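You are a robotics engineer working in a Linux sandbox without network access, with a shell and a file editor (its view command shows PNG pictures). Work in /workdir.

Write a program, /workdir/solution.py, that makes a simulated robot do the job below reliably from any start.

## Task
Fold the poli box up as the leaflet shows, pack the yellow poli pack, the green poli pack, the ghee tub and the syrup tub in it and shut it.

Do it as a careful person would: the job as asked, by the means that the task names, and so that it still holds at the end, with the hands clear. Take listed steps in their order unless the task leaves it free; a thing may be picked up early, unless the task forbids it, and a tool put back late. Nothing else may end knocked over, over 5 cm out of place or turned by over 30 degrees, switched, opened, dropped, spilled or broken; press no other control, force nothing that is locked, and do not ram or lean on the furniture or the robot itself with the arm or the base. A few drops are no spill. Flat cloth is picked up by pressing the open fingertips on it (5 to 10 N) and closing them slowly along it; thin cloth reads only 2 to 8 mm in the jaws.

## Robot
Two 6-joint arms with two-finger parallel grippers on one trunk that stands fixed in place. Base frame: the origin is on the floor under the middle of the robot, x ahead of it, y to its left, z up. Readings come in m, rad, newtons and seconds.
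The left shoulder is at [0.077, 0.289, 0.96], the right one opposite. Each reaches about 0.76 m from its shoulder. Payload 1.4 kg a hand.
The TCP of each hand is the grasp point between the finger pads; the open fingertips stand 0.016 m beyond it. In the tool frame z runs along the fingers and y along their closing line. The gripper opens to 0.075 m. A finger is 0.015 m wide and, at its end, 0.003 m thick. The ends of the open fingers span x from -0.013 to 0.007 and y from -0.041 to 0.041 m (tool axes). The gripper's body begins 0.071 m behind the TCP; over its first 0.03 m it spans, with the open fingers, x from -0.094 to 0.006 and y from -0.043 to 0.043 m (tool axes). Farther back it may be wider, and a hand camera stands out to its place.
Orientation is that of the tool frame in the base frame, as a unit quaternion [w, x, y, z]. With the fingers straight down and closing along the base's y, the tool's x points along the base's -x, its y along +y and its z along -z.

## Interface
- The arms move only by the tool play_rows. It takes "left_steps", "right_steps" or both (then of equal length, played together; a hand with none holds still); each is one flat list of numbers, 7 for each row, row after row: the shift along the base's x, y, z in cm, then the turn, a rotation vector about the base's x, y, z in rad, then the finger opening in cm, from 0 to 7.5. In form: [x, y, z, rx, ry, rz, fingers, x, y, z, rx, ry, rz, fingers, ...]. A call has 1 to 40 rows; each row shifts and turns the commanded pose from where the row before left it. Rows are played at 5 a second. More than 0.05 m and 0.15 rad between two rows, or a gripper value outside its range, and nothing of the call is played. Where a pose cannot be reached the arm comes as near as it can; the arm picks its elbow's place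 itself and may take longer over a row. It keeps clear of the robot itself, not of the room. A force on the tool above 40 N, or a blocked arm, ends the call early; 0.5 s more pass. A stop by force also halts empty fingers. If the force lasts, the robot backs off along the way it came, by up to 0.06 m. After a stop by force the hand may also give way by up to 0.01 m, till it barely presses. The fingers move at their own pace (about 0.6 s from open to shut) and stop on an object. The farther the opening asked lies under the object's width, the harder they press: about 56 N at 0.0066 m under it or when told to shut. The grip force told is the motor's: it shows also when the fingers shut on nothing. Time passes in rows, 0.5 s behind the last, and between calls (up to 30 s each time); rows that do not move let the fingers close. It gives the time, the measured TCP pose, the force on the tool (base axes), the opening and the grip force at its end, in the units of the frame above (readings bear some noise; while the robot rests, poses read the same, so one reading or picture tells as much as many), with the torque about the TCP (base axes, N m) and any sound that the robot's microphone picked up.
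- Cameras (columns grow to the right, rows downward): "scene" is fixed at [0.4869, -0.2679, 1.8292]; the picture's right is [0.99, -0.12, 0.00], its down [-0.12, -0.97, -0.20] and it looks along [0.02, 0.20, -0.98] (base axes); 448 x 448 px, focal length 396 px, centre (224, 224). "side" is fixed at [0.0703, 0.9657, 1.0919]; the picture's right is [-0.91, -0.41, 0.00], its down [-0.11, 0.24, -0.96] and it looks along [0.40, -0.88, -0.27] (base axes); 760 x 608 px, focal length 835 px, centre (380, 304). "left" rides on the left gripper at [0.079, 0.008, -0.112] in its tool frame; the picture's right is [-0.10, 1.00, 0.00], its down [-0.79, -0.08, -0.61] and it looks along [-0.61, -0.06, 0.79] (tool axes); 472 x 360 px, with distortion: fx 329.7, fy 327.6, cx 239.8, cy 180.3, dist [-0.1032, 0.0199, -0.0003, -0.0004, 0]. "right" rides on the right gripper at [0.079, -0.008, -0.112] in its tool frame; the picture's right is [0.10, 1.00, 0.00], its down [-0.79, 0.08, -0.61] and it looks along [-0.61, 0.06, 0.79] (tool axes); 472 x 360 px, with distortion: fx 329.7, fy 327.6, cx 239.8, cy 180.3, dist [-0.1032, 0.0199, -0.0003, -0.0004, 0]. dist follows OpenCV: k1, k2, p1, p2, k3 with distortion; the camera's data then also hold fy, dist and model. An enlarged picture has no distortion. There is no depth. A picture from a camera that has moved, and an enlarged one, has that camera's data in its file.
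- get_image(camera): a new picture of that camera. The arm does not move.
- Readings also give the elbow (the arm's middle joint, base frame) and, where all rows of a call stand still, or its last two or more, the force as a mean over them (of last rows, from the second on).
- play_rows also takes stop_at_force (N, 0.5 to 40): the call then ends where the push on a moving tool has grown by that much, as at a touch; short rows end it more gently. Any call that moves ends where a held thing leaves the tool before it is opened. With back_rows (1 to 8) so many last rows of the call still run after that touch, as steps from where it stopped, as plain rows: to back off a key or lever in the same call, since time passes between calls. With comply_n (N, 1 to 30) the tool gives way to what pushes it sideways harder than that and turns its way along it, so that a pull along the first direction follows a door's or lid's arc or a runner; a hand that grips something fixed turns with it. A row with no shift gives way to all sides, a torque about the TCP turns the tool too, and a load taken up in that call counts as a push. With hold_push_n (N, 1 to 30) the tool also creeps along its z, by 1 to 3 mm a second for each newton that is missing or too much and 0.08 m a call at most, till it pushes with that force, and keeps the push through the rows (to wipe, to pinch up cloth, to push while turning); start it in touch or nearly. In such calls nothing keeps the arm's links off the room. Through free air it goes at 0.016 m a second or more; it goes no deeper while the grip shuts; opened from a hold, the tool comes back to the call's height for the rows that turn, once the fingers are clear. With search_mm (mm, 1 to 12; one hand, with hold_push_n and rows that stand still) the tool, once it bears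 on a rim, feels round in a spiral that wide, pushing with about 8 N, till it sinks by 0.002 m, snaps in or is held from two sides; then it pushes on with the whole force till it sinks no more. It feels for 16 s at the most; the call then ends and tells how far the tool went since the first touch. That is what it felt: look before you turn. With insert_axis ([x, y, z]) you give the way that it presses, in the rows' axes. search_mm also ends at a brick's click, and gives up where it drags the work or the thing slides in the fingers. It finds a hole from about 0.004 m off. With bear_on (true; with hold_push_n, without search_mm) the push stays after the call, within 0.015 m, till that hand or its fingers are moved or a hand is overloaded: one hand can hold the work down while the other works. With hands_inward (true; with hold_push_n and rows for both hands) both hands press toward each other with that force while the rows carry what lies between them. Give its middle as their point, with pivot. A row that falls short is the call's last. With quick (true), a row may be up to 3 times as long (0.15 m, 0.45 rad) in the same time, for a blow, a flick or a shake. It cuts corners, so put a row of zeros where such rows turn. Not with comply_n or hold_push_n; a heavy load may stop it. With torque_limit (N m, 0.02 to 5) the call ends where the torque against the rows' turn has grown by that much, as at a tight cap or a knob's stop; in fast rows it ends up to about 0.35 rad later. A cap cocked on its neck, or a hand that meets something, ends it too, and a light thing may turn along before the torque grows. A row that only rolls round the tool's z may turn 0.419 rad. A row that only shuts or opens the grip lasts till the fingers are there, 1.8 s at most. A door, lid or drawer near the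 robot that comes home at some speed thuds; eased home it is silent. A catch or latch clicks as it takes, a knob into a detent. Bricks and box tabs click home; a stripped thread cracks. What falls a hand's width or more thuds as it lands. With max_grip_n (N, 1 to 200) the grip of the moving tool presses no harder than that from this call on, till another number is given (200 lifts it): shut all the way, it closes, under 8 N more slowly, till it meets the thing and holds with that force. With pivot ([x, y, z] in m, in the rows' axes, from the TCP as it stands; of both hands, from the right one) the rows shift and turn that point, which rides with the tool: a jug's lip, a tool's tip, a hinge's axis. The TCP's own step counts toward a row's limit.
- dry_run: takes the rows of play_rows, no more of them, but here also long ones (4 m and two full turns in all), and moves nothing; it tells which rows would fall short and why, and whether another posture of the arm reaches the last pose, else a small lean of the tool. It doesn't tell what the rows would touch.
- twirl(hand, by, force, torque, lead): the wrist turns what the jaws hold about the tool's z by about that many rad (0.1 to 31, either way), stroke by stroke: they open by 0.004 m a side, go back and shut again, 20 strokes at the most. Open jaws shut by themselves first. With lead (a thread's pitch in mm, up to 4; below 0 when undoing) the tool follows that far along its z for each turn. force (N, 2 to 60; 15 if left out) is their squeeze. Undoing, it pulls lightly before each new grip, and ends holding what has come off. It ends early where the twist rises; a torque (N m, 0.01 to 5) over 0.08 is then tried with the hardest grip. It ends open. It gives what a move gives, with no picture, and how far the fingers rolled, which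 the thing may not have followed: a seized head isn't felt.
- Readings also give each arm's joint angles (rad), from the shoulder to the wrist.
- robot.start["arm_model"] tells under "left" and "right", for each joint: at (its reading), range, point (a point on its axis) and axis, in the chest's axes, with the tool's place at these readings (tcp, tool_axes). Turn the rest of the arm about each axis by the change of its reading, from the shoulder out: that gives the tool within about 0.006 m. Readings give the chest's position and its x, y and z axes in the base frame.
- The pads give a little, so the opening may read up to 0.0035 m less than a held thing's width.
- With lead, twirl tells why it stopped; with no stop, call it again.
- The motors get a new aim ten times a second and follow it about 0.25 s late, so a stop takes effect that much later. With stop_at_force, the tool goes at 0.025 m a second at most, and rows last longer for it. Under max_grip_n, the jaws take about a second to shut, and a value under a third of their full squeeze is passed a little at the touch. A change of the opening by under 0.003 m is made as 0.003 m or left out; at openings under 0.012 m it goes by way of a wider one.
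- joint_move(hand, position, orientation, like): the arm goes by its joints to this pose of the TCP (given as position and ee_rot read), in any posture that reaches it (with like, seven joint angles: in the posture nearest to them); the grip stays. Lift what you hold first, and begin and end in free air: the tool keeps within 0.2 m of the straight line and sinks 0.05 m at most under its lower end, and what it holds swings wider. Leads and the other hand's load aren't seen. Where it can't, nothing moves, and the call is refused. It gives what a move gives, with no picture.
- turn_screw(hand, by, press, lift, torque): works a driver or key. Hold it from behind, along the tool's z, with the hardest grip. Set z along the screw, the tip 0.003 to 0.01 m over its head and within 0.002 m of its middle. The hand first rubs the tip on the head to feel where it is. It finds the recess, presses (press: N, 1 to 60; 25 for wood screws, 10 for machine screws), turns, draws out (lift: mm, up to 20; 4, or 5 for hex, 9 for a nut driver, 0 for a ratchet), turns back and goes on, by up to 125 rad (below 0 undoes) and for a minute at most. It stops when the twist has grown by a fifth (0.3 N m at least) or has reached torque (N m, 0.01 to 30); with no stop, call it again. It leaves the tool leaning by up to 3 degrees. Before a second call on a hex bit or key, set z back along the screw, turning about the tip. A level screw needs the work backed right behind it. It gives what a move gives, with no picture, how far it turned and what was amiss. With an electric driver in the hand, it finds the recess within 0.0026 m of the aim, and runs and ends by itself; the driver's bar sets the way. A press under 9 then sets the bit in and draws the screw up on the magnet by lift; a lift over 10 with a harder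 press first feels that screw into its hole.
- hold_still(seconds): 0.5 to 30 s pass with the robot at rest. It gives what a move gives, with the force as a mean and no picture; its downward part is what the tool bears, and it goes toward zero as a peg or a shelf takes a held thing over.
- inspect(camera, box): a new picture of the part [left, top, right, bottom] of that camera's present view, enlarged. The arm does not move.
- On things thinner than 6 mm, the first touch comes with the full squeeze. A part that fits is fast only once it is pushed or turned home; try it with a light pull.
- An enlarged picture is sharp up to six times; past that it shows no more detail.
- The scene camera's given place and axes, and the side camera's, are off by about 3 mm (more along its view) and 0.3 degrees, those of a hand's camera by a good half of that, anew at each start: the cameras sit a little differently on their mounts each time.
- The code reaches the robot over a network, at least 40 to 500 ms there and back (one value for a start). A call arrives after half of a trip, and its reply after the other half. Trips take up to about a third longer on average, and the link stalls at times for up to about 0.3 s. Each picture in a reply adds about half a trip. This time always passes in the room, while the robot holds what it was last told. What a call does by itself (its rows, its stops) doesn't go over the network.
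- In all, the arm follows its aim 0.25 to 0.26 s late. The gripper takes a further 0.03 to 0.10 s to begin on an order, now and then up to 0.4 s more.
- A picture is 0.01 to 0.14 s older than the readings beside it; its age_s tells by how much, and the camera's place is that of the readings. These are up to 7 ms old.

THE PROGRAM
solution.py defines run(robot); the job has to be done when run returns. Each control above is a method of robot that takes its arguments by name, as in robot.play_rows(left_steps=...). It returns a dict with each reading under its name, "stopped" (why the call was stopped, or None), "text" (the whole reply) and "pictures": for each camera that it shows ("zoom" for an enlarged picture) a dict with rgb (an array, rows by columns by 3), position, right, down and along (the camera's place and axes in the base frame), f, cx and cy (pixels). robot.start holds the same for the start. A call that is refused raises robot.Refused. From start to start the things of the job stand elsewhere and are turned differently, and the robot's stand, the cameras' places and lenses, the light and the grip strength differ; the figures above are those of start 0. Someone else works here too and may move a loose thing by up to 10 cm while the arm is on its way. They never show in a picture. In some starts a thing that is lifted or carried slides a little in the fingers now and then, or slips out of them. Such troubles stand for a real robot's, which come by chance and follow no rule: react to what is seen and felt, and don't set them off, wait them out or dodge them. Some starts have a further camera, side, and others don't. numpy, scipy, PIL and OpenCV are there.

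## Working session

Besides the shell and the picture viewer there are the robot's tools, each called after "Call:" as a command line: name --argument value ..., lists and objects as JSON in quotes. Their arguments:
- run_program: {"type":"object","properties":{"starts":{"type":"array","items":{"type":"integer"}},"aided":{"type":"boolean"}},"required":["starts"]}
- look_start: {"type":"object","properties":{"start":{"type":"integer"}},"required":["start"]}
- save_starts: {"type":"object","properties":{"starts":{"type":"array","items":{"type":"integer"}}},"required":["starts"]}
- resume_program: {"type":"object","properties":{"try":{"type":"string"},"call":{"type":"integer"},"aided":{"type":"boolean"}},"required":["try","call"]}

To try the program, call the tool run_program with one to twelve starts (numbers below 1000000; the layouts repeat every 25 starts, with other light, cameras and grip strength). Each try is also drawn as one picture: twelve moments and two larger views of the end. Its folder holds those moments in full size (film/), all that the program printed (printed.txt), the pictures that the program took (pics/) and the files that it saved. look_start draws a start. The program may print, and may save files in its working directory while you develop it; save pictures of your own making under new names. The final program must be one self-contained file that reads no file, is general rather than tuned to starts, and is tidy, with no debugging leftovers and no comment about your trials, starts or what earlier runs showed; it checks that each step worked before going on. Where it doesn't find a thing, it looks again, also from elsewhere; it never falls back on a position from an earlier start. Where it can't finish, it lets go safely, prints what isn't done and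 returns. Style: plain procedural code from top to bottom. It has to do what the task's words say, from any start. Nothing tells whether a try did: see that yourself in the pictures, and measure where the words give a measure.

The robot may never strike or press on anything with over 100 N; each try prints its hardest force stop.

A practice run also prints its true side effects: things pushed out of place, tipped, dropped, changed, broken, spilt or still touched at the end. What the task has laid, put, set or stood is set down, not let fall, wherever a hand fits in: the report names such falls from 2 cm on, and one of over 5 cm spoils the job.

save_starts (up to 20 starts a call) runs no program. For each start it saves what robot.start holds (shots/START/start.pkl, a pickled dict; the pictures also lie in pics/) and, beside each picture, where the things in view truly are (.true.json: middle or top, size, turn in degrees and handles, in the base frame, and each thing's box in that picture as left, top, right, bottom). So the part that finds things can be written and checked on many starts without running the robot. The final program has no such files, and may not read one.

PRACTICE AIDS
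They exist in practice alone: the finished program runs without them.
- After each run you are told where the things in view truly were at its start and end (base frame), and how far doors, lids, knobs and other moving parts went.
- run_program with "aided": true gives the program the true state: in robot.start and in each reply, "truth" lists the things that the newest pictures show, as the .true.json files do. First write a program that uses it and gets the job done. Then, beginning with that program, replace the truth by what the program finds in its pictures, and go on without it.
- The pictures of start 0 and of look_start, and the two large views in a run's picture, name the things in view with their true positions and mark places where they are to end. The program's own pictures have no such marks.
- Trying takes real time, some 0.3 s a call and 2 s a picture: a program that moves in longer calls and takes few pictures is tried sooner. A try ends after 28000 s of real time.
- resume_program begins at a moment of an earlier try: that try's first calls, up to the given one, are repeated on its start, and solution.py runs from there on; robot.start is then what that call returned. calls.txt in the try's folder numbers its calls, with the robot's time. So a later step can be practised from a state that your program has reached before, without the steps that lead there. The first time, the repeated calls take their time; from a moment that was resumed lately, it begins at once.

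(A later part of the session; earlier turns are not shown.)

Call:
run_program --starts '[0,1,2,3,5,10,13,23]' --aided true

```text
start 0: the program ran to its end; ended at 1143 s after 262 calls; force stops 1, the hardest at 40 N; side effects: poli tray was pushed out of place; picture: runs/082_start0/film.png
truly, at the start (base frame, m): poli box middle [0.373, 0.09, 0.741], turned 49.0 degrees; poli pack middle [0.678, -0.099, 0.757], turned -55.0 degrees; poli box inside top [0.372, 0.091, 0.743], turned 49.0 degrees; poli pack middle [0.612, -0.145, 0.757], turned -55.0 degrees; ghee tub middle [0.516, -0.156, 0.759], turned -55.0 degrees; syrup tub middle [0.568, -0.23, 0.759], turned -55.0 degrees; poli box back wall middle [0.282, 0.17, 0.741], turned to -0.0 degrees (shut 90.0, open 0.0); poli box left side middle [0.297, 0.003, 0.741], turned to 0.0 degrees (shut 90.0, open 0.0); poli box left back ear middle [0.207, 0.082, 0.741], turned to 0.0 degrees (shut 90.0, open 0.0); poli box right side middle [0.449, 0.178, 0.741], turned to 0.0 degrees (shut 90.0, open 0.0); poli box right back ear middle [0.358, 0.256, 0.741], turned to 0.0 degrees (shut 90.0, open 0.0); poli box front wall middle [0.464, 0.011, 0.741], turned to -0.0 degrees (shut 90.0, open 0.0); poli box left front ear middle [0.39, -0.077, 0.741], turned to -0.0 degrees (shut 90.0, open 0.0); poli box lid middle [0.195, 0.245, 0.741], turned to 0.0 degrees (shut 90.0, open 0.0); poli box wall top middle [0.485, -0.007, 0.741], turned to -0.0 degrees (shut 90.0, open 0.0); poli box left lid wing middle [0.123, 0.168, 0.741], turned to 0.0 degrees (shut 90.0, open 0.0)
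truly, at the end (base frame, m): poli box middle [0.298, -0.453, 0.054], turned 12.0 degrees; poli pack middle [0.69, -0.189, 0.757], turned 4.0 degrees; poli box inside top [0.298, -0.454, 0.053], turned 12.0 degrees; poli pack middle [0.695, -0.269, 0.757], turned 4.0 degrees; ghee tub middle [0.656, -0.357, 0.759], turned 4.0 degrees; syrup tub middle [0.746, -0.351, 0.759], turned 4.0 degrees
truly, parts that move: poli box back wall turns from 90 (shut) to 0 (open) degrees: -0 at the start, -2.7 to 1.1 on the way, -2.7 at the end; poli box left side turns from 90 (shut) to 0 (open) degrees: 0 at the start, 0 to 143.7 on the way, 88.1 at the end; poli box left back ear turns from 90 (shut) to 0 (open) degrees: 0 at the start, -21.4 to 158.1 on the way, 89.9 at the end; poli box right side turns from 90 (shut) to 0 (open) degrees: 0 at the start, 0 to 160.2 on the way, 90.4 at the end; poli box right back ear turns from 90 (shut) to 0 (open) degrees: 0 at the start, -76.5 to 155.1 on the way, 88.4 at the end; poli box front wall turns from 90 (shut) to 0 (open) degrees: -0 at the start, -4 to 90.7 on the way, 88.9 at the end; poli box left front ear turns from 90 (shut) to 0 (open) degrees: -0 at the start, -19.2 to 157.5 on the way, 89.5 at the end; poli box lid turns from 90 (shut) to 0 (open) degrees: 0 at the start, -0.2 to 0.4 on the way, -0 at the end

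start 1: the program ran to its end; ended at 1208 s after 311 calls; force stops 0; side effects: poli tray was pushed out of place; picture: runs/082_start1/film.png
truly, at the start (base frame, m): poli box middle [0.407, 0.157, 0.741], turned 7.0 degrees; poli pack middle [0.328, -0.183, 0.757], turned 98.0 degrees; poli box inside top [0.407, 0.159, 0.743], turned 7.0 degrees; poli pack middle [0.407, -0.172, 0.757], turned 98.0 degrees; ghee tub middle [0.498, -0.205, 0.759], turned 98.0 degrees; syrup tub middle [0.485, -0.116, 0.759], turned 98.0 degrees; poli box left side middle [0.292, 0.143, 0.741], turned to 0.0 degrees (shut 90.0, open 0.0); poli box left front ear middle [0.308, 0.021, 0.741], turned to -0.0 degrees (shut 90.0, open 0.0); poli box front wall middle [0.422, 0.038, 0.741], turned to -0.0 degrees (shut 90.0, open 0.0); poli box wall top middle [0.426, 0.01, 0.741], turned to -0.0 degrees (shut 90.0, open 0.0); poli box left back ear middle [0.277, 0.262, 0.741], turned to 0.0 degrees (shut 90.0, open 0.0); poli box inner wall middle [0.429, -0.016, 0.741], turned to 0.0 degrees (shut 90.0, open 0.0); poli box back wall middle [0.392, 0.277, 0.741], turned to -0.0 degrees (shut 90.0, open 0.0); poli box right side middle [0.522, 0.172, 0.741], turned to 0.0 degrees (shut 90.0, open 0.0); poli box right front ear middle [0.537, 0.05, 0.741], turned to -0.0 degrees (shut 90.0, open 0.0); poli box right back ear middle [0.506, 0.291, 0.741], turned to 0.0 degrees (shut 90.0, open 0.0)
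truly, at the end (base frame, m): poli box middle [0.32, 0.413, 0.741], turned -122.0 degrees; poli pack middle [0.292, -0.312, 0.757], turned 88.0 degrees; poli box inside top [0.321, 0.412, 0.743], turned -122.0 degrees; poli pack middle [0.372, -0.314, 0.757], turned 89.0 degrees; ghee tub middle [0.456, -0.361, 0.759], turned 89.0 degrees; syrup tub middle [0.458, -0.271, 0.759], turned 89.0 degrees
truly, parts that move: poli box left side turns from 90 (shut) to 0 (open) degrees: 0 at the start, 0 to 150.6 on the way, 89.5 at the end; poli box left front ear turns from 90 (shut) to 0 (open) degrees: -0 at the start, -40.2 to 155.7 on the way, 89.5 at the end; poli box front wall turns from 90 (shut) to 0 (open) degrees: -0 at the start, -1.4 to 90.4 on the way, 47.8 at the end; poli box wall top turns from 90 (shut) to 0 (open) degrees: -0 at the start, -0.1 to 86.1 on the way, 50.7 at the end; poli box left back ear turns from 90 (shut) to 0 (open) degrees: 0 at the start, -44.5 to 155.3 on the way, 89.7 at the end; poli box inner wall turns from 90 (shut) to 0 (open) degrees: 0 at the start, 0 to 80.1 on the way, 45.6 at the end; poli box back wall turns from 90 (shut) to 0 (open) degrees: -0 at the start, -2.4 to 0.2 on the way, -0 at the end; poli box right side turns from 90 (shut) to 0 (open) degrees: 0 at the start, 0 to 145.4 on the way, 86.8 at the end

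start 2: the program ran to its end; ended at 1628 s after 466 calls; force stops 0; side effects: poli tray was pushed out of place; picture: runs/082_start2/film.png
truly, at the start (base frame, m): poli box middle [0.31, 0.237, 0.741], turned 46.0 degrees; poli pack middle [0.545, 0.028, 0.757], turned -34.0 degrees; poli box inside top [0.309, 0.238, 0.743], turned 46.0 degrees; poli pack middle [0.5, -0.038, 0.757], turned -34.0 degrees; ghee tub middle [0.415, -0.083, 0.759], turned -34.0 degrees; syrup tub middle [0.49, -0.134, 0.759], turned -34.0 degrees; poli box front wall middle [0.398, 0.153, 0.741], turned to -0.0 degrees (shut 90.0, open 0.0); poli box right side middle [0.391, 0.321, 0.741], turned to 0.0 degrees (shut 90.0, open 0.0); poli box left side middle [0.23, 0.154, 0.741], turned to 0.0 degrees (shut 90.0, open 0.0); poli box back wall middle [0.223, 0.321, 0.741], turned to -0.0 degrees (shut 90.0, open 0.0); poli box wall top middle [0.417, 0.134, 0.741], turned to -0.0 degrees (shut 90.0, open 0.0); poli box right front ear middle [0.479, 0.236, 0.741], turned to -0.0 degrees (shut 90.0, open 0.0); poli box left front ear middle [0.319, 0.069, 0.741], turned to -0.0 degrees (shut 90.0, open 0.0); poli box inner wall middle [0.437, 0.116, 0.741], turned to 0.0 degrees (shut 90.0, open 0.0); poli box right back ear middle [0.304, 0.404, 0.741], turned to 0.0 degrees (shut 90.0, open 0.0); poli box left back ear middle [0.144, 0.237, 0.741], turned to 0.0 degrees (shut 90.0, open 0.0)
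truly, at the end (base frame, m): poli box middle [0.365, 0.231, 0.741], turned 11.0 degrees; poli pack middle [0.371, 0.189, 0.756], turned -169.0 degrees; poli box inside top [0.364, 0.232, 0.743], turned 11.0 degrees; poli pack middle [0.366, 0.247, 0.756], turned 11.0 degrees; ghee tub middle [0.377, -0.137, 0.759], turned 17.0 degrees; syrup tub middle [0.462, -0.111, 0.759], turned 17.0 degrees; poli box lid flap middle [0.311, 0.498, 0.91], turned to 46.4 degrees (shut 90.0, open 0.0); poli box left lid wing middle [0.242, 0.405, 0.844], turned to 92.9 degrees (shut 90.0, open 0.0); poli box lid middle [0.324, 0.432, 0.828], turned to 11.6 degrees (shut 90.0, open 0.0); poli box right lid wing middle [0.41, 0.439, 0.844], turned to 93.7 degrees (shut 90.0, open 0.0)
truly, parts that move: poli box front wall turns from 90 (shut) to 0 (open) degrees: -0 at the start, -1.4 to 90.4 on the way, 89.4 at the end; poli box right side turns from 90 (shut) to 0 (open) degrees: 0 at the start, 0 to 160 on the way, 89.7 at the end; poli box left side turns from 90 (shut) to 0 (open) degrees: 0 at the start, 0 to 147 on the way, 90.1 at the end; poli box back wall turns from 90 (shut) to 0 (open) degrees: -0 at the start, -2.3 to 90.4 on the way, 31 at the end; poli box wall top turns from 90 (shut) to 0 (open) degrees: -0 at the start, -0.1 to 89.6 on the way, 89.5 at the end; poli box right front ear turns from 90 (shut) to 0 (open) degrees: -0 at the start, -75.9 to 154.3 on the way, 89.6 at the end; poli box left front ear turns from 90 (shut) to 0 (open) degrees: -0 at the start, -26.4 to 157.5 on the way, 89.6 at the end; poli box inner wall turns from 90 (shut) to 0 (open) degrees: 0 at the start, 0 to 108.6 on the way, 89.7 at the end

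start 3: the program ran to its end; ended at 566 s after 186 calls; force stops 1, the hardest at 40 N; side effects: none; picture: runs/082_start3/film.png
truly, at the start (base frame, m): poli box middle [0.401, 0.271, 0.741], turned 36.0 degrees; poli pack middle [0.54, -0.074, 0.757], turned 122.0 degrees; poli box inside top [0.4, 0.273, 0.743], turned 36.0 degrees; poli pack middle [0.607, -0.032, 0.757], turned 122.0 degrees; ghee tub middle [0.703, -0.024, 0.759], turned 122.0 degrees; syrup tub middle [0.655, 0.052, 0.759], turned 122.0 degrees; poli box left side middle [0.308, 0.203, 0.741], turned to 0.0 degrees (shut 90.0, open 0.0); poli box left back ear middle [0.237, 0.3, 0.741], turned to 0.0 degrees (shut 90.0, open 0.0); poli box left front ear middle [0.38, 0.104, 0.741], turned to -0.0 degrees (shut 90.0, open 0.0); poli box back wall middle [0.329, 0.368, 0.741], turned to -0.0 degrees (shut 90.0, open 0.0); poli box front wall middle [0.472, 0.174, 0.741], turned to -0.0 degrees (shut 90.0, open 0.0); poli box wall top middle [0.489, 0.152, 0.741], turned to -0.0 degrees (shut 90.0, open 0.0); poli box inner wall middle [0.505, 0.13, 0.741], turned to 0.0 degrees (shut 90.0, open 0.0); poli box right side middle [0.494, 0.34, 0.741], turned to 0.0 degrees (shut 90.0, open 0.0); poli box left lid wing middle [0.174, 0.401, 0.741], turned to 0.0 degrees (shut 90.0, open 0.0); poli box right back ear middle [0.423, 0.436, 0.741], turned to 0.0 degrees (shut 90.0, open 0.0)
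truly, at the end (base frame, m): poli box middle [0.379, 0.209, 0.741], turned 34.0 degrees; poli pack middle [0.541, -0.08, 0.757], turned 122.0 degrees; poli box inside top [0.378, 0.211, 0.743], turned 34.0 degrees; poli pack middle [0.608, -0.037, 0.757], turned 122.0 degrees; ghee tub middle [0.705, -0.03, 0.759], turned 123.0 degrees; syrup tub middle [0.657, 0.046, 0.759], turned 123.0 degrees
truly, parts that move: poli box left side turns from 90 (shut) to 0 (open) degrees: 0 at the start, 0 to 38.5 on the way, 17.6 at the end; poli box left back ear turns from 90 (shut) to 0 (open) degrees: 0 at the start, 0 to 0.1 on the way, 0.1 at the end; poli box left front ear turns from 90 (shut) to 0 (open) degrees: -0 at the start, -0 to -0 on the way, -0 at the end; poli box back wall turns from 90 (shut) to 0 (open) degrees: -0 at the start, -0 to 0.2 on the way, 0 at the end; poli box front wall turns from 90 (shut) to 0 (open) degrees: -0 at the start, -0 to 0.4 on the way, 0.3 at the end; poli box wall top turns from 90 (shut) to 0 (open) degrees: -0 at the start, -0 to -0 on the way, -0 at the end; poli box inner wall turns from 90 (shut) to 0 (open) degrees: 0 at the start, 0 to 0 on the way, -0 at the end; poli box right side turns from 90 (shut) to 0 (open) degrees: 0 at the start, 0 to 158.1 on the way, 90 at the end

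start 5: the program ran to its end; ended at 1703 s after 475 calls; force stops 0; side effects: none; picture: runs/082_start5/film.png
truly, at the start (base frame, m): poli box middle [0.313, 0.165, 0.741], turned 52.0 degrees; poli pack middle [0.691, 0.083, 0.757], turned -48.0 degrees; poli box inside top [0.311, 0.166, 0.743], turned 52.0 degrees; poli pack middle [0.631, 0.03, 0.757], turned -48.0 degrees; ghee tub middle [0.538, 0.007, 0.759], turned -48.0 degrees; syrup tub middle [0.598, -0.06, 0.759], turned -48.0 degrees; poli box left front ear middle [0.339, -0.001, 0.741], turned to -0.0 degrees (shut 90.0, open 0.0); poli box left side middle [0.242, 0.074, 0.741], turned to 0.0 degrees (shut 90.0, open 0.0); poli box front wall middle [0.408, 0.092, 0.741], turned to -0.0 degrees (shut 90.0, open 0.0); poli box back wall middle [0.217, 0.239, 0.741], turned to -0.0 degrees (shut 90.0, open 0.0); poli box right side middle [0.383, 0.257, 0.741], turned to 0.0 degrees (shut 90.0, open 0.0); poli box wall top middle [0.43, 0.075, 0.741], turned to -0.0 degrees (shut 90.0, open 0.0); poli box inner wall middle [0.451, 0.058, 0.741], turned to 0.0 degrees (shut 90.0, open 0.0); poli box right front ear middle [0.48, 0.182, 0.741], turned to -0.0 degrees (shut 90.0, open 0.0); poli box right back ear middle [0.288, 0.33, 0.741], turned to 0.0 degrees (shut 90.0, open 0.0); poli box lid middle [0.126, 0.31, 0.741], turned to 0.0 degrees (shut 90.0, open 0.0)
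truly, at the end (base frame, m): poli box middle [0.466, 0.145, 0.741], turned 132.0 degrees; poli pack middle [0.499, 0.173, 0.756], turned 132.0 degrees; poli box inside top [0.465, 0.144, 0.743], turned 132.0 degrees; poli pack middle [0.453, 0.14, 0.756], turned 132.0 degrees; ghee tub middle [0.448, 0.076, 0.758], turned -49.0 degrees; syrup tub middle [0.401, 0.129, 0.758], turned -50.0 degrees
truly, parts that move: poli box left front ear turns from 90 (shut) to 0 (open) degrees: -0 at the start, -75.7 to 158.1 on the way, 89.6 at the end; poli box left side turns from 90 (shut) to 0 (open) degrees: 0 at the start, 0 to 159.9 on the way, 90.3 at the end; poli box front wall turns from 90 (shut) to 0 (open) degrees: -0 at the start, -5.8 to 90.3 on the way, 89.4 at the end; poli box back wall turns from 90 (shut) to 0 (open) degrees: -0 at the start, -2.5 to 90.5 on the way, 87.5 at the end; poli box right side turns from 90 (shut) to 0 (open) degrees: 0 at the start, 0 to 160.1 on the way, 89.6 at the end; poli box wall top turns from 90 (shut) to 0 (open) degrees: -0 at the start, -0.1 to 89.7 on the way, 89.3 at the end; poli box inner wall turns from 90 (shut) to 0 (open) degrees: 0 at the start, 0 to 110 on the way, 89.9 at the end; poli box right front ear turns from 90 (shut) to 0 (open) degrees: -0 at the start, -76.3 to 155.2 on the way, 89.6 at the end

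start 10: the program ran to its end; ended at 1207 s after 359 calls; force stops 0; side effects: none; picture: runs/082_start10/film.png
truly, at the start (base frame, m): poli box middle [0.496, 0.251, 0.741], turned -8.0 degrees; poli pack middle [0.376, -0.034, 0.757], turned 7.0 degrees; poli box inside top [0.496, 0.252, 0.743], turned -8.0 degrees; poli pack middle [0.386, -0.113, 0.757], turned 7.0 degrees; ghee tub middle [0.352, -0.203, 0.759], turned 7.0 degrees; syrup tub middle [0.441, -0.192, 0.759], turned 7.0 degrees; order tray middle [0.387, -0.118, 0.746], turned 7.0 degrees; poli box left front ear middle [0.364, 0.146, 0.741], turned to -0.0 degrees (shut 90.0, open 0.0); poli box left side middle [0.381, 0.268, 0.741], turned to 0.0 degrees (shut 90.0, open 0.0); poli box inner wall middle [0.471, 0.078, 0.741], turned to 0.0 degrees (shut 90.0, open 0.0); poli box wall top middle [0.474, 0.104, 0.741], turned to -0.0 degrees (shut 90.0, open 0.0); poli box front wall middle [0.478, 0.131, 0.741], turned to -0.0 degrees (shut 90.0, open 0.0); poli box left back ear middle [0.399, 0.386, 0.741], turned to 0.0 degrees (shut 90.0, open 0.0); poli box right front ear middle [0.592, 0.113, 0.741], turned to -0.0 degrees (shut 90.0, open 0.0)
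truly, at the end (base frame, m): poli box middle [0.454, 0.188, 0.741], turned 17.0 degrees; poli pack middle [0.38, -0.034, 0.757], turned 7.0 degrees; poli box inside top [0.453, 0.19, 0.743], turned 17.0 degrees; poli pack middle [0.393, -0.114, 0.757], turned 7.0 degrees; ghee tub middle [0.358, -0.204, 0.759], turned 7.0 degrees; syrup tub middle [0.447, -0.193, 0.759], turned 7.0 degrees
truly, parts that move: poli box left front ear turns from 90 (shut) to 0 (open) degrees: -0 at the start, -43.1 to 157.3 on the way, 92.1 at the end; poli box left side turns from 90 (shut) to 0 (open) degrees: 0 at the start, 0 to 150.5 on the way, 89.9 at the end; poli box inner wall turns from 90 (shut) to 0 (open) degrees: 0 at the start, 0 to 110.3 on the way, 63.1 at the end; poli box wall top turns from 90 (shut) to 0 (open) degrees: -0 at the start, -0 to 93.6 on the way, 52.2 at the end; poli box front wall turns from 90 (shut) to 0 (open) degrees: -0 at the start, -0.7 to 90.6 on the way, 51.4 at the end; poli box left back ear turns from 90 (shut) to 0 (open) degrees: 0 at the start, -43.1 to 157.5 on the way, 89.7 at the end; poli box right front ear turns from 90 (shut) to 0 (open) degrees: -0 at the start, -75.4 to 155.9 on the way, 88.5 at the end; poli box back wall turns from 90 (shut) to 0 (open) degrees: -0 at the start, -4.1 to 0.7 on the way, -0 at the end

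start 13: the program ran to its end; ended at 1479 s after 383 calls; force stops 1, the hardest at 40 N; side effects: none; picture: runs/082_start13/film.png
truly, at the start (base frame, m): poli box middle [0.256, 0.18, 0.741], turned 57.0 degrees; poli pack middle [0.614, 0.087, 0.757], turned -37.0 degrees; poli box inside top [0.254, 0.181, 0.743], turned 57.0 degrees; poli pack middle [0.566, 0.023, 0.757], turned -37.0 degrees; ghee tub middle [0.48, -0.019, 0.759], turned -37.0 degrees; syrup tub middle [0.552, -0.072, 0.759], turned -37.0 degrees; poli box left front ear middle [0.297, 0.017, 0.741], turned to -0.0 degrees (shut 90.0, open 0.0); poli box front wall middle [0.357, 0.115, 0.741], turned to -0.0 degrees (shut 90.0, open 0.0); poli box left side middle [0.193, 0.082, 0.741], turned to 0.0 degrees (shut 90.0, open 0.0); poli box right side middle [0.318, 0.277, 0.741], turned to 0.0 degrees (shut 90.0, open 0.0); poli box wall top middle [0.38, 0.1, 0.741], turned to -0.0 degrees (shut 90.0, open 0.0); poli box right front ear middle [0.421, 0.211, 0.741], turned to -0.0 degrees (shut 90.0, open 0.0); poli box inner wall middle [0.403, 0.086, 0.741], turned to 0.0 degrees (shut 90.0, open 0.0); poli box back wall middle [0.154, 0.245, 0.741], turned to -0.0 degrees (shut 90.0, open 0.0); poli box right back ear middle [0.217, 0.342, 0.741], turned to 0.0 degrees (shut 90.0, open 0.0); poli box lid middle [0.057, 0.307, 0.741], turned to 0.0 degrees (shut 90.0, open 0.0)
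truly, at the end (base frame, m): poli box middle [0.32, 0.095, 0.742], turned 158.0 degrees; poli pack middle [0.618, 0.086, 0.757], turned -32.0 degrees; poli box inside top [0.319, 0.094, 0.743], turned 158.0 degrees; poli pack middle [0.573, 0.018, 0.757], turned -32.0 degrees; ghee tub middle [0.488, -0.028, 0.759], turned -33.0 degrees; syrup tub middle [0.565, -0.077, 0.759], turned -34.0 degrees
truly, parts that move: poli box left front ear turns from 90 (shut) to 0 (open) degrees: -0 at the start, -49.9 to 155.7 on the way, 89.5 at the end; poli box front wall turns from 90 (shut) to 0 (open) degrees: -0 at the start, -3.7 to 1.9 on the way, 0 at the end; poli box left side turns from 90 (shut) to 0 (open) degrees: 0 at the start, 0 to 153.4 on the way, 89.5 at the end; poli box right side turns from 90 (shut) to 0 (open) degrees: 0 at the start, 0 to 146.9 on the way, 87.9 at the end; poli box wall top turns from 90 (shut) to 0 (open) degrees: -0 at the start, -0.2 to 0.5 on the way, 0.5 at the end; poli box right front ear turns from 90 (shut) to 0 (open) degrees: -0 at the start, -28.9 to 156.3 on the way, 89 at the end; poli box inner wall turns from 90 (shut) to 0 (open) degrees: 0 at the start, 0 to 1.3 on the way, 0.3 at the end; poli box back wall turns from 90 (shut) to 0 (open) degrees: -0 at the start, -2 to 1.1 on the way, 0 at the end

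start 23: the program ran to its end; ended at 2743 s after 640 calls; force stops 0; side effects: poli tray was pushed out of place; picture: runs/082_start23/film.png
truly, at the start (base frame, m): poli box middle [0.305, 0.173, 0.741], turned 67.0 degrees; poli pack middle [0.678, -0.068, 0.757], turned -133.0 degrees; poli box inside top [0.303, 0.174, 0.743], turned 67.0 degrees; poli pack middle [0.619, -0.013, 0.757], turned -133.0 degrees; ghee tub middle [0.587, 0.077, 0.759], turned -133.0 degrees; syrup tub middle [0.526, 0.011, 0.759], turned -133.0 degrees; poli box back wall middle [0.194, 0.221, 0.741], turned to -0.0 degrees (shut 90.0, open 0.0); poli box left side middle [0.259, 0.067, 0.741], turned to 0.0 degrees (shut 90.0, open 0.0); poli box right side middle [0.351, 0.279, 0.741], turned to 0.0 degrees (shut 90.0, open 0.0); poli box front wall middle [0.416, 0.125, 0.741], turned to -0.0 degrees (shut 90.0, open 0.0); poli box left back ear middle [0.149, 0.115, 0.741], turned to 0.0 degrees (shut 90.0, open 0.0); poli box right back ear middle [0.24, 0.327, 0.741], turned to 0.0 degrees (shut 90.0, open 0.0); poli box wall top middle [0.441, 0.114, 0.741], turned to -0.0 degrees (shut 90.0, open 0.0); poli box left front ear middle [0.371, 0.018, 0.741], turned to -0.0 degrees (shut 90.0, open 0.0); poli box right front ear middle [0.463, 0.231, 0.741], turned to -0.0 degrees (shut 90.0, open 0.0); poli box inner wall middle [0.465, 0.104, 0.741], turned to 0.0 degrees (shut 90.0, open 0.0)
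truly, at the end (base frame, m): poli box middle [0.339, 0.162, 0.741], turned -117.0 degrees; poli pack middle [0.297, 0.181, 0.756], turned 62.0 degrees; poli box inside top [0.341, 0.162, 0.743], turned -117.0 degrees; poli pack middle [0.339, 0.159, 0.756], turned -118.0 degrees; ghee tub middle [0.399, 0.175, 0.758], turned 163.0 degrees; syrup tub middle [0.362, 0.102, 0.758], turned 85.0 degrees
truly, parts that move: poli box back wall turns from 90 (shut) to 0 (open) degrees: -0 at the start, -4.4 to 90.5 on the way, 8.9 at the end; poli box left side turns from 90 (shut) to 0 (open) degrees: 0 at the start, 0 to 159.2 on the way, 89.4 at the end; poli box right side turns from 90 (shut) to 0 (open) degrees: 0 at the start, 0 to 152.5 on the way, 91.6 at the end; poli box front wall turns from 90 (shut) to 0 (open) degrees: -0 at the start, -1.2 to 90.3 on the way, 89.4 at the end; poli box left back ear turns from 90 (shut) to 0 (open) degrees: 0 at the start, -73.2 to 151.8 on the way, 89.1 at the end; poli box right back ear turns from 90 (shut) to 0 (open) degrees: 0 at the start, -45.1 to 157.9 on the way, 92.7 at the end; poli box wall top turns from 90 (shut) to 0 (open) degrees: -0 at the start, -0.1 to 96.3 on the way, 90.7 at the end; poli box left front ear turns from 90 (shut) to 0 (open) degrees: -0 at the start, -73.3 to 157.7 on the way, 89.6 at the end
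```

```bash
cd /workdir; tmp/L runs/082_start0/log.txt | tail -n 32; echo ------1; tmp/L runs/082_start1/log.txt | tail -n 42
```

```text
 ready [426, -46, 13] merit 67 r c0 [-98, 126, 31] t1 r-50 l c3 [60, 260, 6] t21 r-6
 see box #197 q1.00 d[0, 0, 0] err[-1, 2, 0] LBE=91
@197 stage fold in the ears t=784 real=562
== lock the front wall
pinch_and_turn FW=20
 ready [426, -46, 13] merit 66 r c2 [-93, -25, 23] t12 r-52 None
 see box #208 q0.99 d[-2, -2, 0] err[-2, 2, 0] FW=23
roll_wall FW=90 WT=90 IW=90
 ready [424, -48, 12] merit 64 r c1 [-20, -145, 71] t14 r-2 l c3 [0, 35, 6] t21 r41
 work lag [-3 -1 -1] F [ -2 -1 -10]
setback: the front wall has not closed
 see tray #225 q0.99 d[0, 0, 0]
 see box #226 q0.06 NO d[0, 0, 0] err[141, 278, 30] tilt49 FW=23(89) WT=0(71) IW=0(97)
 see box #227 WIDE q0.16 NO d[0, 0, 0] err[141, 278, 30] tilt49 FW=23(89) WT=0(71) IW=0(97)
 >> 230 travel/park/views/look_at ['stopped in row 4 (right hand): the held thing left the tool; the commanded pose is now the measured one']
 see box #232 left WIDE q0.24 NO d[0, 0, 0] err[142, 278, 29] tilt49 FW=23(89) WT=0(71) IW=0(98)
 see box #235 left WIDE q0.06 NO d[0, 0, 0] err[144, 277, 28] tilt48 FW=23(89) WT=0(71) IW=0(98)
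 >> 236 travel/views/look_at/attempt ['heard: thud, thud']
 see box #238 right WIDE q0.03 NO d[0, 0, 0] err[126, 405, 0] tilt176 FW=23 WT=0 IW=0
 see box #241 right WIDE q0.11 NO d[0, 0, 0] err[126, 405, 0] tilt176 FW=23 WT=0 IW=0
Stopped, as the box is not to be seen - not done: lock the front wall, fold the lid, pack the goods, shut the box
 slide box [424, -48, 12] -> [344, 72, 32]
setback: the box has been moved
 see tray #248 q0.99 d[0, 0, 0]
 see box #249 q0.03 NO d[0, 0, 0] err[126, 405, 0] tilt176 
 see box #250 WIDE q0.19 NO d[0, 0, 0] err[126, 405, 0] tilt176 
 see box #253 left WIDE q0.25 NO d[0, 0, 0] err[126, 405, 0] tilt176 
 see box #256 left WIDE q0.16 NO d[0, 0, 0] err[126, 405, 0] tilt176 
 see box #259 right WIDE q0.02 NO d[0, 0, 0] err[126, 405, 0] tilt176 
 see box #262 right WIDE q0.27 NO d[0, 0, 0] err[126, 405, 0] tilt176 
Not tidied up: the box is not to be seen
END 262 real 909 LS=85 RS=89 LFE=88 RFE=88 LBE=92 RBE=91 FW=23
------1
 see box #181 q1.00 d[2, 0, 1] err[-1, -1, 0] 
 ready [369, 164, 158] merit 69 l c0 [99, -126, 31] t2 r65 r c1 [-60, 260, 5] t0 r0
 see box #196 q1.00 d[0, 0, 0] err[-1, 0, 0] RFE=89
roll_and_hold LBE=86
 ready [369, 165, 158] merit 57 r c12 [-109, 132, 30] t2 r-49 l c1 [-60, -180, 5] t0 r0
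 see box #211 q1.00 d[0, 0, 0] err[-1, -1, 0] LS=86 LBE=54
roll_and_hold LBE=86
 ready [369, 165, 158] merit 63 l c0 [-59, 118, 32] t2 r49 r c5 [-60, 260, 6] t21 r-91
 see box #227 q1.00 d[-1, 0, 0] err[-1, -1, 0] LBE=89
@227 stage fold in the ears t=821 real=622
== lock the front wall
pinch_and_turn FW=20
 slide box [368, 165, 158] -> [548, 185, 158]
 see box #237 q1.00 d[-2, 0, 0] err[-1, -1, 0] 
 ready [546, 185, 158] merit 69 l c0 [93, -25, 23] t24 r79 None cpu 8
 see box #248 q1.00 d[-1, 2, 0] err[-2, -1, 0] FW=23
roll_wall FW=90 WT=90 IW=90
 slide box [545, 187, 158] -> [345, 167, 168]
 see box #258 q1.00 d[6, 3, 0] err[-2, -1, 0] 
 ready [351, 170, 168] merit 63 l c3 [-6, -145, 72] t17 r-19 r c4 [0, 35, 7] t35 r0
 >> 265 work/roll_wall ['stopped in row 16 (right hand): the arm was blocked; the commanded pose is now the measured one']
setback: stopped in row 16 (right hand): the arm was blocked; the commanded pose is now the measured one
 see tray #276 q0.99 d[0, 0, 0]
 see box #277 q0.06 NO d[0, 0, 0] err[76, -176, -40] tilt44 RS=86(90) FW=23(87) WT=0(76) IW=0(72)
 see box #278 WIDE q0.13 NO d[0, 0, 0] err[76, -176, -40] tilt44 RS=86(90) FW=23(87) WT=0(76) IW=0(72)
 >> 279 travel/views/look_at/attempt ['heard: thud']
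 see box #281 left WIDE q0.15 NO d[0, 0, 0] err[31, -243, -70] FW=23(48) WT=0(51) IW=0(46)
 see box #284 left WIDE q0.00 NO d[0, 0, 0] err[31, -243, -70] FW=23 WT=0 IW=0(46)
 see box #287 right WIDE q0.19 NO d[0, 0, 0] err[31, -243, -70] FW=23 WT=0 IW=0(46)
 see box #290 right WIDE q0.11 NO d[0, 0, 0] err[31, -243, -70] FW=23 WT=0 IW=0(46)
Stopped, as the box is not to be seen - not done: lock the front wall, fold the lid, pack the goods, shut the box
 slide box [351, 170, 168] -> [391, 290, 148]
setback: the box has been moved
 see tray #297 q0.99 d[1, 0, 0]
 see box #298 q0.11 NO d[0, 0, 0] err[31, -243, -70] 
 see box #299 WIDE q0.31 NO d[0, 0, 0] err[31, -243, -70] 
 see box #302 left WIDE q0.10 NO d[0, 0, 0] err[31, -243, -70] FW=23(48) WT=0(51) IW=0(46)
 see box #305 left WIDE q0.24 NO d[0, 0, 0] err[31, -243, -70] IW=0(46)
 see box #308 right WIDE q0.38 NO d[0, 0, 0] err[31, -243, -70] IW=0(46)
 see box #311 right WIDE q0.39 NO d[0, 0, 0] err[31, -243, -70] IW=0(46)
Not tidied up: the box is not to be seen
END 311 real 995 LS=87 RS=86 LFE=89 RFE=89 LBE=90 RBE=89 FW=23
```

```bash
cd /workdir && echo ------10; tmp/L runs/082_start10/log.txt | sed -n '/lock the front/,$p' | head -n 50; echo -----5;  tmp/L runs/082_start5/log.txt | sed -n '/== lock the front/,/== fold the lid/p'; echo -----2;  tmp/L runs/082_start2/log.txt | sed -n '/== lock the front/,/== fold the lid/p'; echo -----23;  tmp/L runs/082_start23/log.txt | sed -n '/== lock the front/,/== fold the lid/p'
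```

```text
------10
== lock the front wall
pinch_and_turn FW=20
 ready [455, 52, 27] merit 69 r c0 [-92, -25, 23] t24 r110 None
 see box #236 q1.00 d[4, 1, 0] err[6, 2, 0] FW=26
roll_wall FW=90 WT=90 IW=90
 ready [459, 52, 27] merit 59 r c7 [6, -142, 75] t26 r0 l c3 [0, 35, 6] t21 r40
 work lag [-9 2 0] F [ -2 -1 -12]
setback: the front wall has not closed
 see tray #253 q0.91 d[0, 0, 0]
 see box #254 q0.99 d[0, 0, 0] err[5, 2, 0] RS=90 FW=52 WT=53 IW=60
roll_wall FW=90 WT=90 IW=90
 ready [458, 52, 27] merit 62 r c4 [-14, -86, 39] t15 r2 l c3 [0, 35, 6] t21 r40
 work lag [ 3 21 44] F [-16 -8 -26]
setback: the front wall has not closed
 see tray #270 q0.91 d[0, 0, 0]
 see box #271 q0.99 d[0, 0, 0] err[5, 2, 0] FW=53 WT=52 IW=62
roll_wall FW=90 WT=90 IW=90
 ready [458, 52, 27] merit 61 r c4 [-14, -86, 38] t15 r2 l c3 [0, 35, 6] t21 r40
 work lag [ 3 21 44] F [ -5 -6 -24]
setback: the front wall has not closed
 see tray #287 q0.91 d[0, 0, 0]
 see box #288 q1.00 d[0, 0, 0] err[6, 3, 0] FW=53 WT=51 IW=62
roll_wall FW=90 WT=90 IW=90
 ready [459, 52, 27] merit 62 r c4 [-14, -86, 39] t15 r2 l c3 [0, 35, 6] t21 r40
 work lag [ 3 15 46] F [ -6 -6 -25]
setback: the front wall has not closed
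 see tray #304 q0.91 d[0, 0, 0]
 see box #305 q1.00 d[0, 0, 0] err[6, 3, 0] FW=53 WT=49 IW=63
roll_wall FW=90 WT=90 IW=90
 ready [459, 52, 27] merit 62 r c4 [-14, -86, 39] t15 r2 l c3 [0, 35, 6] t21 r40
 work lag [ 4 17 46] F [-12 -7 -26]
setback: the front wall has not closed
 see tray #321 q0.91 d[0, 0, 0]
 see box #322 q1.00 d[0, 0, 0] err[5, 3, 0] FW=53 WT=49 IW=64
roll_wall FW=90 WT=90 IW=90
 ready [459, 52, 27] merit 61 r c4 [-14, -86, 39] t15 r2 l c3 [0, 35, 6] t21 r40
 work lag [ 2 20 45] F [ -5 -7 -25]
setback: the front wall has not closed
 see tray #338 q0.91 d[0, 0, 0]
 see box #339 q1.00 d[0, 0, 0] err[5, 3, 0] FW=53 WT=49 IW=64
Stopped, as the front wall's tabs are not home - not done: lock the front wall, fold the lid, pack the goods, shut the box
 slide box [459, 52, 27] -> [459, 192, 17]
 see box #349 q1.00 d[0, -1, 0] err[5, 3, 0] 
 slide tray [399, -349, 88] -> [399, -109, 98]
 see tray #359 q0.92 d[1, -8, -2]
END 359 real 885 LS=89 RS=90 LFE=90 RFE=90 LBE=90 RBE=89 FW=53 WT=48 IW=63
-----5
== lock the front wall
pinch_and_turn FW=20
 ready [424, 49, 165] merit 68 l c2 [92, -25, 23] t12 r110 None
 see box #241 q0.92 d[-5, 2, 0] err[-9, -1, 0] tilt1 FW=24
roll_wall FW=90 WT=90 IW=90
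 ready [419, 51, 164] merit 63 l c3 [-6, -144, 72] t17 r-4 r c3 [0, 35, 6] t21 r41
 >> 248 work/roll_wall ['stopped in row 16 (left hand): the held thing left the tool; the commanded pose is now the measured one']
 work lag [0 0 0] F [0 0 0]
 see box #255 q0.91 d[-1, -5, 0] err[-9, -1, 0] LS=89 FW=90 WT=90 IW=90
press_down FW=90 WT=90 IW=90
 ready [418, 46, 164] merit 59 l c0 [0, -92, 52] t0 r-76 None
 >> 259 move/press_down ['heard: click, click']
 see box #261 q0.97 d[0, 0, 0] err[-8, -1, 0] FW=90 WT=90 IW=90
@261 stage lock the front wall t=965 real=739
== fold the lid
-----2
== lock the front wall
pinch_and_turn FW=20
 ready [456, 79, 33] merit 68 r c0 [-93, -25, 23] t24 r105 None
 >> 210 travel/pinch_and_turn/attempt/_ ['hardest press of base, trunk or arm so far: 43 N']
 >> 212 travel/pinch_and_turn/attempt/_ ['hardest press of base, trunk or arm so far: 43 N']
 >> 213 move/pinch_and_turn ['hardest press of base, trunk or arm so far: 43 N']
 >> 214 pinch_and_turn/attempt/_/g ['hardest press of base, trunk or arm so far: 43 N']
 >> 215 move/pinch_and_turn ['hardest press of base, trunk or arm so far: 43 N']
 >> 216 move/pinch_and_turn ['hardest press of base, trunk or arm so far: 43 N']
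 >> 217 pinch_and_turn/attempt/_/g ['hardest press of base, trunk or arm so far: 43 N']
 >> 218 move/pinch_and_turn ['hardest press of base, trunk or arm so far: 43 N']
 >> 219 travel/park/attempt/_ ['hardest press of base, trunk or arm so far: 43 N']
 see box #220 q0.99 d[1, 0, 0] err[-1, 0, 0] FW=24
roll_wall FW=90 WT=90 IW=90
 slide box [457, 79, 33] -> [397, 79, 23]
 >> 221 travel/drag/slide/_ ['hardest press of base, trunk or arm so far: 43 N']
 >> 223 travel/drag/slide/_ ['hardest press of base, trunk or arm so far: 43 N']
 >> 224 move/drag ['hardest press of base, trunk or arm so far: 43 N']
 >> 225 drag/slide/_/g ['hardest press of base, trunk or arm so far: 43 N']
 >> 226 move/drag ['hardest press of base, trunk or arm so far: 43 N']
 >> 227 drag/slide/_/g ['hardest press of base, trunk or arm so far: 43 N']
 >> 228 move/drag ['hardest press of base, trunk or arm so far: 43 N']
 >> 229 travel/park/slide/_ ['hardest press of base, trunk or arm so far: 43 N']
 see box #230 q0.97 d[3, 1, 0] err[-2, 0, 0] LS=87
 ready [400, 80, 23] merit 63 r c1 [-20, -144, 71] t14 r2 l c3 [0, 35, 6] t21 r40
 >> 231 travel/take_hold/roll_wall/attempt ['hardest press of base, trunk or arm so far: 43 N']
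 >> 233 travel/take_hold/roll_wall/attempt ['hardest press of base, trunk or arm so far: 43 N']
 >> 234 move/take_hold ['hardest press of base, trunk or arm so far: 43 N']
 >> 235 travel/roll_wall/attempt/_ ['hardest press of base, trunk or arm so far: 43 N']
 >> 236 work/roll_wall ['hardest press of base, trunk or arm so far: 43 N']
 >> 237 work/roll_wall ['hardest press of base, trunk or arm so far: 43 N', 'stopped in row 16 (right hand): the held thing left the tool; the commanded pose is now the m
 work lag [0 0 0] F [1 0 0]
 >> 238 roll_wall/attempt/_/g ['hardest press of base, trunk or arm so far: 43 N']
 >> 239 move/roll_wall ['hardest press of base, trunk or arm so far: 43 N']
 >> 240 travel/park/attempt/_ ['hardest press of base, trunk or arm so far: 43 N']
 >> 241 attempt/fold_front ['hardest press of base, trunk or arm so far: 43 N']
 >> 242 travel/park/attempt/_ ['hardest press of base, trunk or arm so far: 43 N']
 >> 243 attempt/fold_front ['hardest press of base, trunk or arm so far: 43 N']
 see box #244 q0.91 d[0, 0, 0] err[-1, 0, 0] FW=90 WT=90 IW=90
press_down FW=90 WT=90 IW=90
 ready [400, 81, 23] merit 58 r c0 [0, -92, 52] t0 r-70 None
 >> 245 travel/press_down/attempt/_ ['hardest press of base, trunk or arm so far: 43 N']
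 >> 247 travel/press_down/attempt/_ ['hardest press of base, trunk or arm so far: 43 N']
 >> 248 move/press_down ['heard: click, click', 'hardest press of base, trunk or arm so far: 43 N']
 >> 249 move/press_down ['hardest press of base, trunk or arm so far: 43 N']
 >> 250 travel/park/attempt/_ ['hardest press of base, trunk or arm so far: 43 N']
 see box #251 q0.91 d[0, 0, 0] err[-1, 0, 0] FW=90 WT=90 IW=90
@251 stage lock the front wall t=905 real=667
== fold the lid
-----23
== lock the front wall
pinch_and_turn FW=20
 ready [399, 54, 170] merit 68 l c2 [92, -45, 23] t12 r-51 None
 see box #303 q1.00 d[0, 3, 0] err[-2, 0, 0] FW=24
roll_wall FW=90 WT=90 IW=90
 ready [399, 56, 170] merit 63 l c3 [-6, -144, 72] t17 r0 r c3 [0, 35, 6] t21 r40
 work lag [6 2 3] F [ -1 -1 -12]
setback: the front wall has not closed
 see tray #320 q0.97 d[0, 0, 0]
 see box #321 q0.99 d[0, 0, 0] err[-2, 1, 0] LS=89 FW=90 WT=90 IW=90
press_down FW=90 WT=90 IW=90
 ready [399, 57, 170] merit 59 l c0 [0, -92, 52] t0 r96 None
 >> 325 move/press_down ['heard: click, click']
 see box #328 q0.99 d[0, 0, 0] err[-2, 1, 0] FW=90 WT=90 IW=90
@328 stage lock the front wall t=1246 real=885
== fold the lid
```

View /workdir/runs/082_start0/film.png

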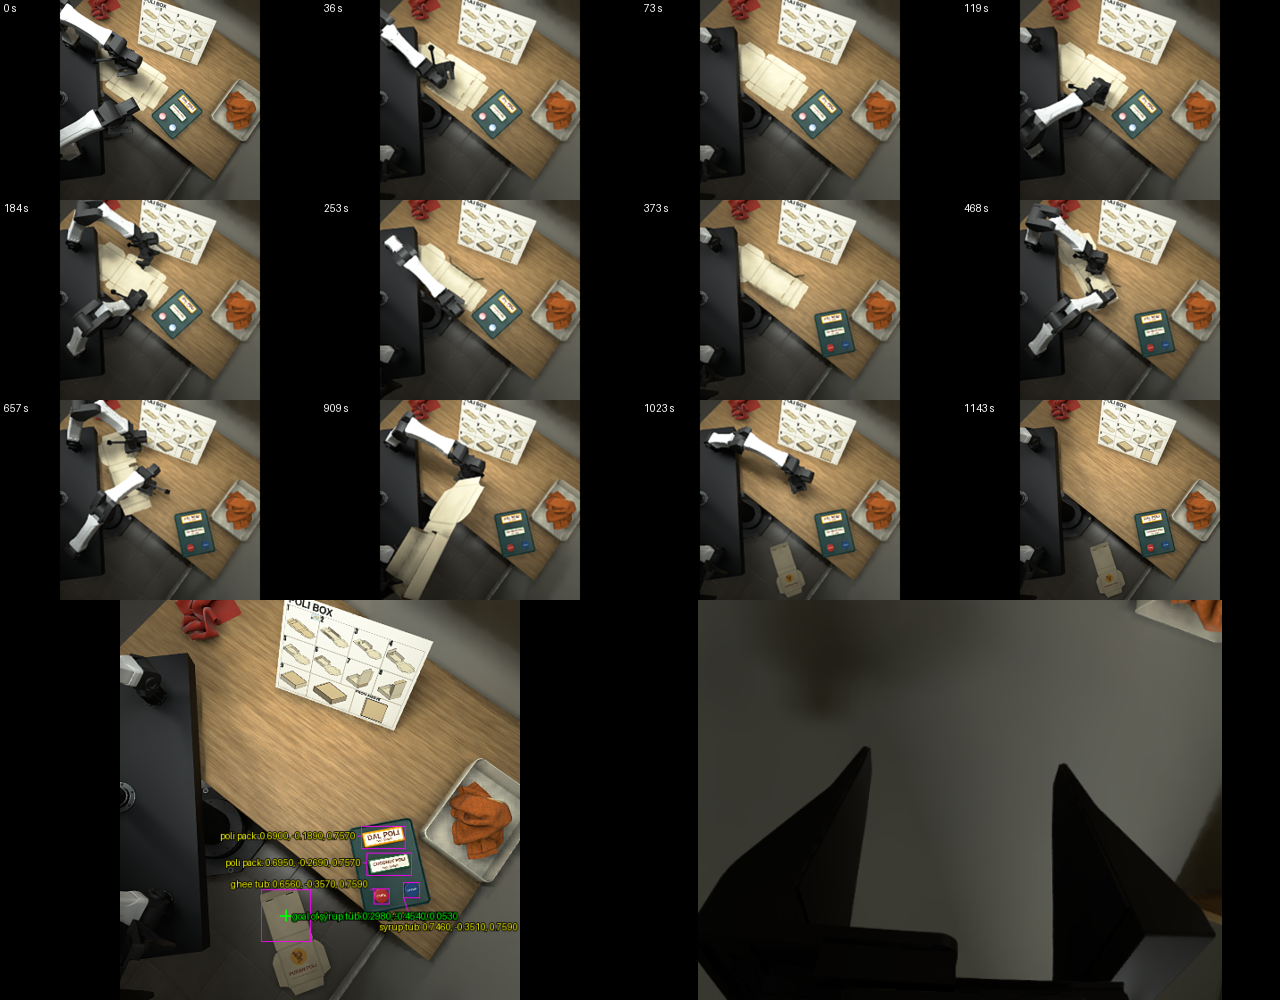

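```bash
cd /workdir && ls runs/082_start0 | head -50 | tr '\n' ' '; sed -n '212,226p' runs/082_start0/calls.txt | cut -c1-250; for i in 3 13; do echo ---- $i; tmp/L runs/082_start$i/log.txt | grep -v 'hardest press' | tail -n 40; done
```

```text
calls.txt film film.png log.txt m_104_B.pkz m_117_B.pkz m_132_B.pkz m_147_B.pkz m_157_B.pkz m_172_B.pkz m_182_B.pkz m_197_B.pkz m_208_B.pkz m_225_T.pkz m_226_B.pkz m_227_B.pkz m_232_B.pkz m_235_B.pkz m_238_B.pkz m_241_B.pkz m_248_T.pkz m_249_B.pkz m_250_B.pkz m_253_B.pkz m_256_B.pkz m_259_B.pkz m_262_B.pkz m_37_T.pkz m_38_GPP.pkz m_38_GT.pkz m_38_ST.pkz m_38_YPP.pkz m_46_B.pkz m_59_B.pkz m_67_B.pkz m_77_T.pkz m_93_T.pkz m_94_B.pkz pics printed.txt solution.py state_117.pkz state_132.pkz state_147.pkz state_172.pkz state_197.pkz state_208.pkz state_38.pkz state_46.pkz state_59.pkz 212 833.5 s play_rows
213 839.1 s play_rows
214 848.3 s play_rows
215 852.9 s play_rows
216 856.0 s play_rows
217 859.0 s play_rows
218 860.6 s play_rows
219 862.4 s play_rows
220 869.4 s play_rows
221 872.0 s play_rows
222 873.5 s play_rows
223 875.5 s play_rows
224 881.1 s play_rows
225 881.5 s inspect
226 882.3 s inspect
---- 3
 ready [404, 190, 43] merit 70 l c0 [-112, 0, 1] t3 r-7 None
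 see box #128 q0.81 d[0, 0, 0] err[6, 2, 0] 
lift_side LS=88 LFE=-15 LBE=-15
setback: there is no room for it
 see tray #129 q0.99 d[0, 0, 0]
 see box #130 q0.99 d[0, 0, 0] err[6, 2, 0] LS=9 LFE=0 LBE=-1
pry 
 ready [404, 190, 43] merit 70 l c0 [-112, 0, 1] t3 r-7 None
 see box #138 q0.81 d[0, 1, 0] err[6, 2, 0] 
lift_side LS=88 LFE=-15 LBE=-15
setback: there is no room for it
 see tray #139 q0.99 d[0, 0, 0]
 see box #140 q0.99 d[0, 0, 0] err[6, 2, 0] LS=10 LFE=0 LBE=-2
pry 
 ready [404, 191, 43] merit 70 l c0 [-112, 0, 1] t3 r-7 None
 >> 145 pry/attempt/_/g ['stopped in row 14 (left hand): the force on the tool passed its limit at 40 N
setback: stopped in row 14 (left hand): the force on the tool passed its limit at 40 N
 see tray #151 q0.99 d[0, 0, 0]
 see box #152 q0.81 d[-1, 0, 0] err[6, 2, 0] 
lift_side LS=88 LFE=-15 LBE=-15
setback: there is no room for it
 see tray #153 q0.98 d[0, 0, 0]
 see box #154 q0.97 d[0, 0, 0] err[5, 2, 0] LS=12 LFE=1 LBE=-1
pry 
 ready [403, 191, 43] merit 70 l c0 [-112, 0, 1] t3 r-7 None
 see box #162 q0.80 d[1, 1, 0] err[6, 2, 0] 
lift_side LS=88 LFE=-15 LBE=-15
setback: there is no room for it
 see tray #163 q0.99 d[0, 0, 0]
 see box #164 q0.98 d[0, 0, 0] err[6, 2, 0] LS=14 LFE=0 LBE=-2
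lift_side LS=88 LFE=-15 LBE=-15
setback: there is no room for it
 see tray #165 q0.99 d[0, 0, 0]
 see box #166 q0.98 d[0, 0, 0] err[6, 2, 0] LS=13 LFE=0 LBE=-1
Stopped, as the left side will not stay folded - not done: fold up the sides, fold in the ears, lock the front wall, fold the lid, pack the goods, shut the box
 slide box [404, 192, 44] -> [384, 212, 34]
 see box #176 q0.97 d[1, -1, 1] err[6, 2, 0] 
 slide tray [675, -106, 65] -> [615, -26, 35]
 see tray #186 q0.97 d[5, -8, -2]
END 186 real 433 LS=13 RS=90 RFE=-35 LBE=-1 RBE=-36
---- 13
 ready [317, 51, 177] merit 69 r c0 [-114, 130, 30] t1 r-81 l c1 [-60, -180, 5] t0 r0 cpu 5
 see box #339 q1.00 d[1, 0, 0] err[-3, -6, 0] LBE=90
@339 stage fold in the ears t=1352 real=913
== lock the front wall
pinch_and_turn FW=20
setback: there is no room for it
 see tray #340 q1.00 d[0, 0, 0]
 see box #341 q1.00 d[0, -1, 0] err[-3, -6, 0] FW=3
pinch_and_turn FW=20
setback: there is no room for it
 see tray #342 q1.00 d[0, 0, 0]
 see box #343 q0.99 d[0, 0, 0] err[-3, -6, 0] FW=3
pinch_and_turn FW=20
setback: there is no room for it
 see tray #344 q1.00 d[0, 0, 0]
 see box #345 q1.00 d[0, 0, 0] err[-3, -6, 0] FW=3
pinch_and_turn FW=20
setback: there is no room for it
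 see tray #346 q1.00 d[0, 0, 0]
 see box #347 q1.00 d[0, 0, 0] err[-3, -6, 0] FW=3
pinch_and_turn FW=20
setback: there is no room for it
 see tray #348 q1.00 d[0, 0, 0]
 see box #349 q1.00 d[0, 0, 0] err[-3, -6, 0] FW=3
pinch_and_turn FW=20
setback: there is no room for it
 see tray #350 q1.00 d[0, 0, 0]
 see box #351 q1.00 d[0, 0, 0] err[-3, -6, 0] FW=3
pinch_and_turn FW=20
setback: there is no room for it
 see tray #352 q1.00 d[0, 0, 0]
 see box #353 q1.00 d[0, 0, 0] err[-3, -6, 0] FW=3
Stopped, as the front wall's tabs are not home - not done: lock the front wall, fold the lid, pack the goods, shut the box
 slide tray [582, -196, 114] -> [582, 4, 54]
 see tray #363 q0.98 d[2, 0, 1]
 slide box [318, 50, 178] -> [318, 90, 158]
 see box #373 q1.00 d[-1, 0, 0] err[-3, -6, 0] 
 slide tray [584, 3, 56] -> [564, 3, 56]
 see tray #383 q0.99 d[5, 6, 2]
END 383 real 1036 LS=89 RS=87 LFE=88 RFE=88 LBE=91 RBE=80 FW=3
```

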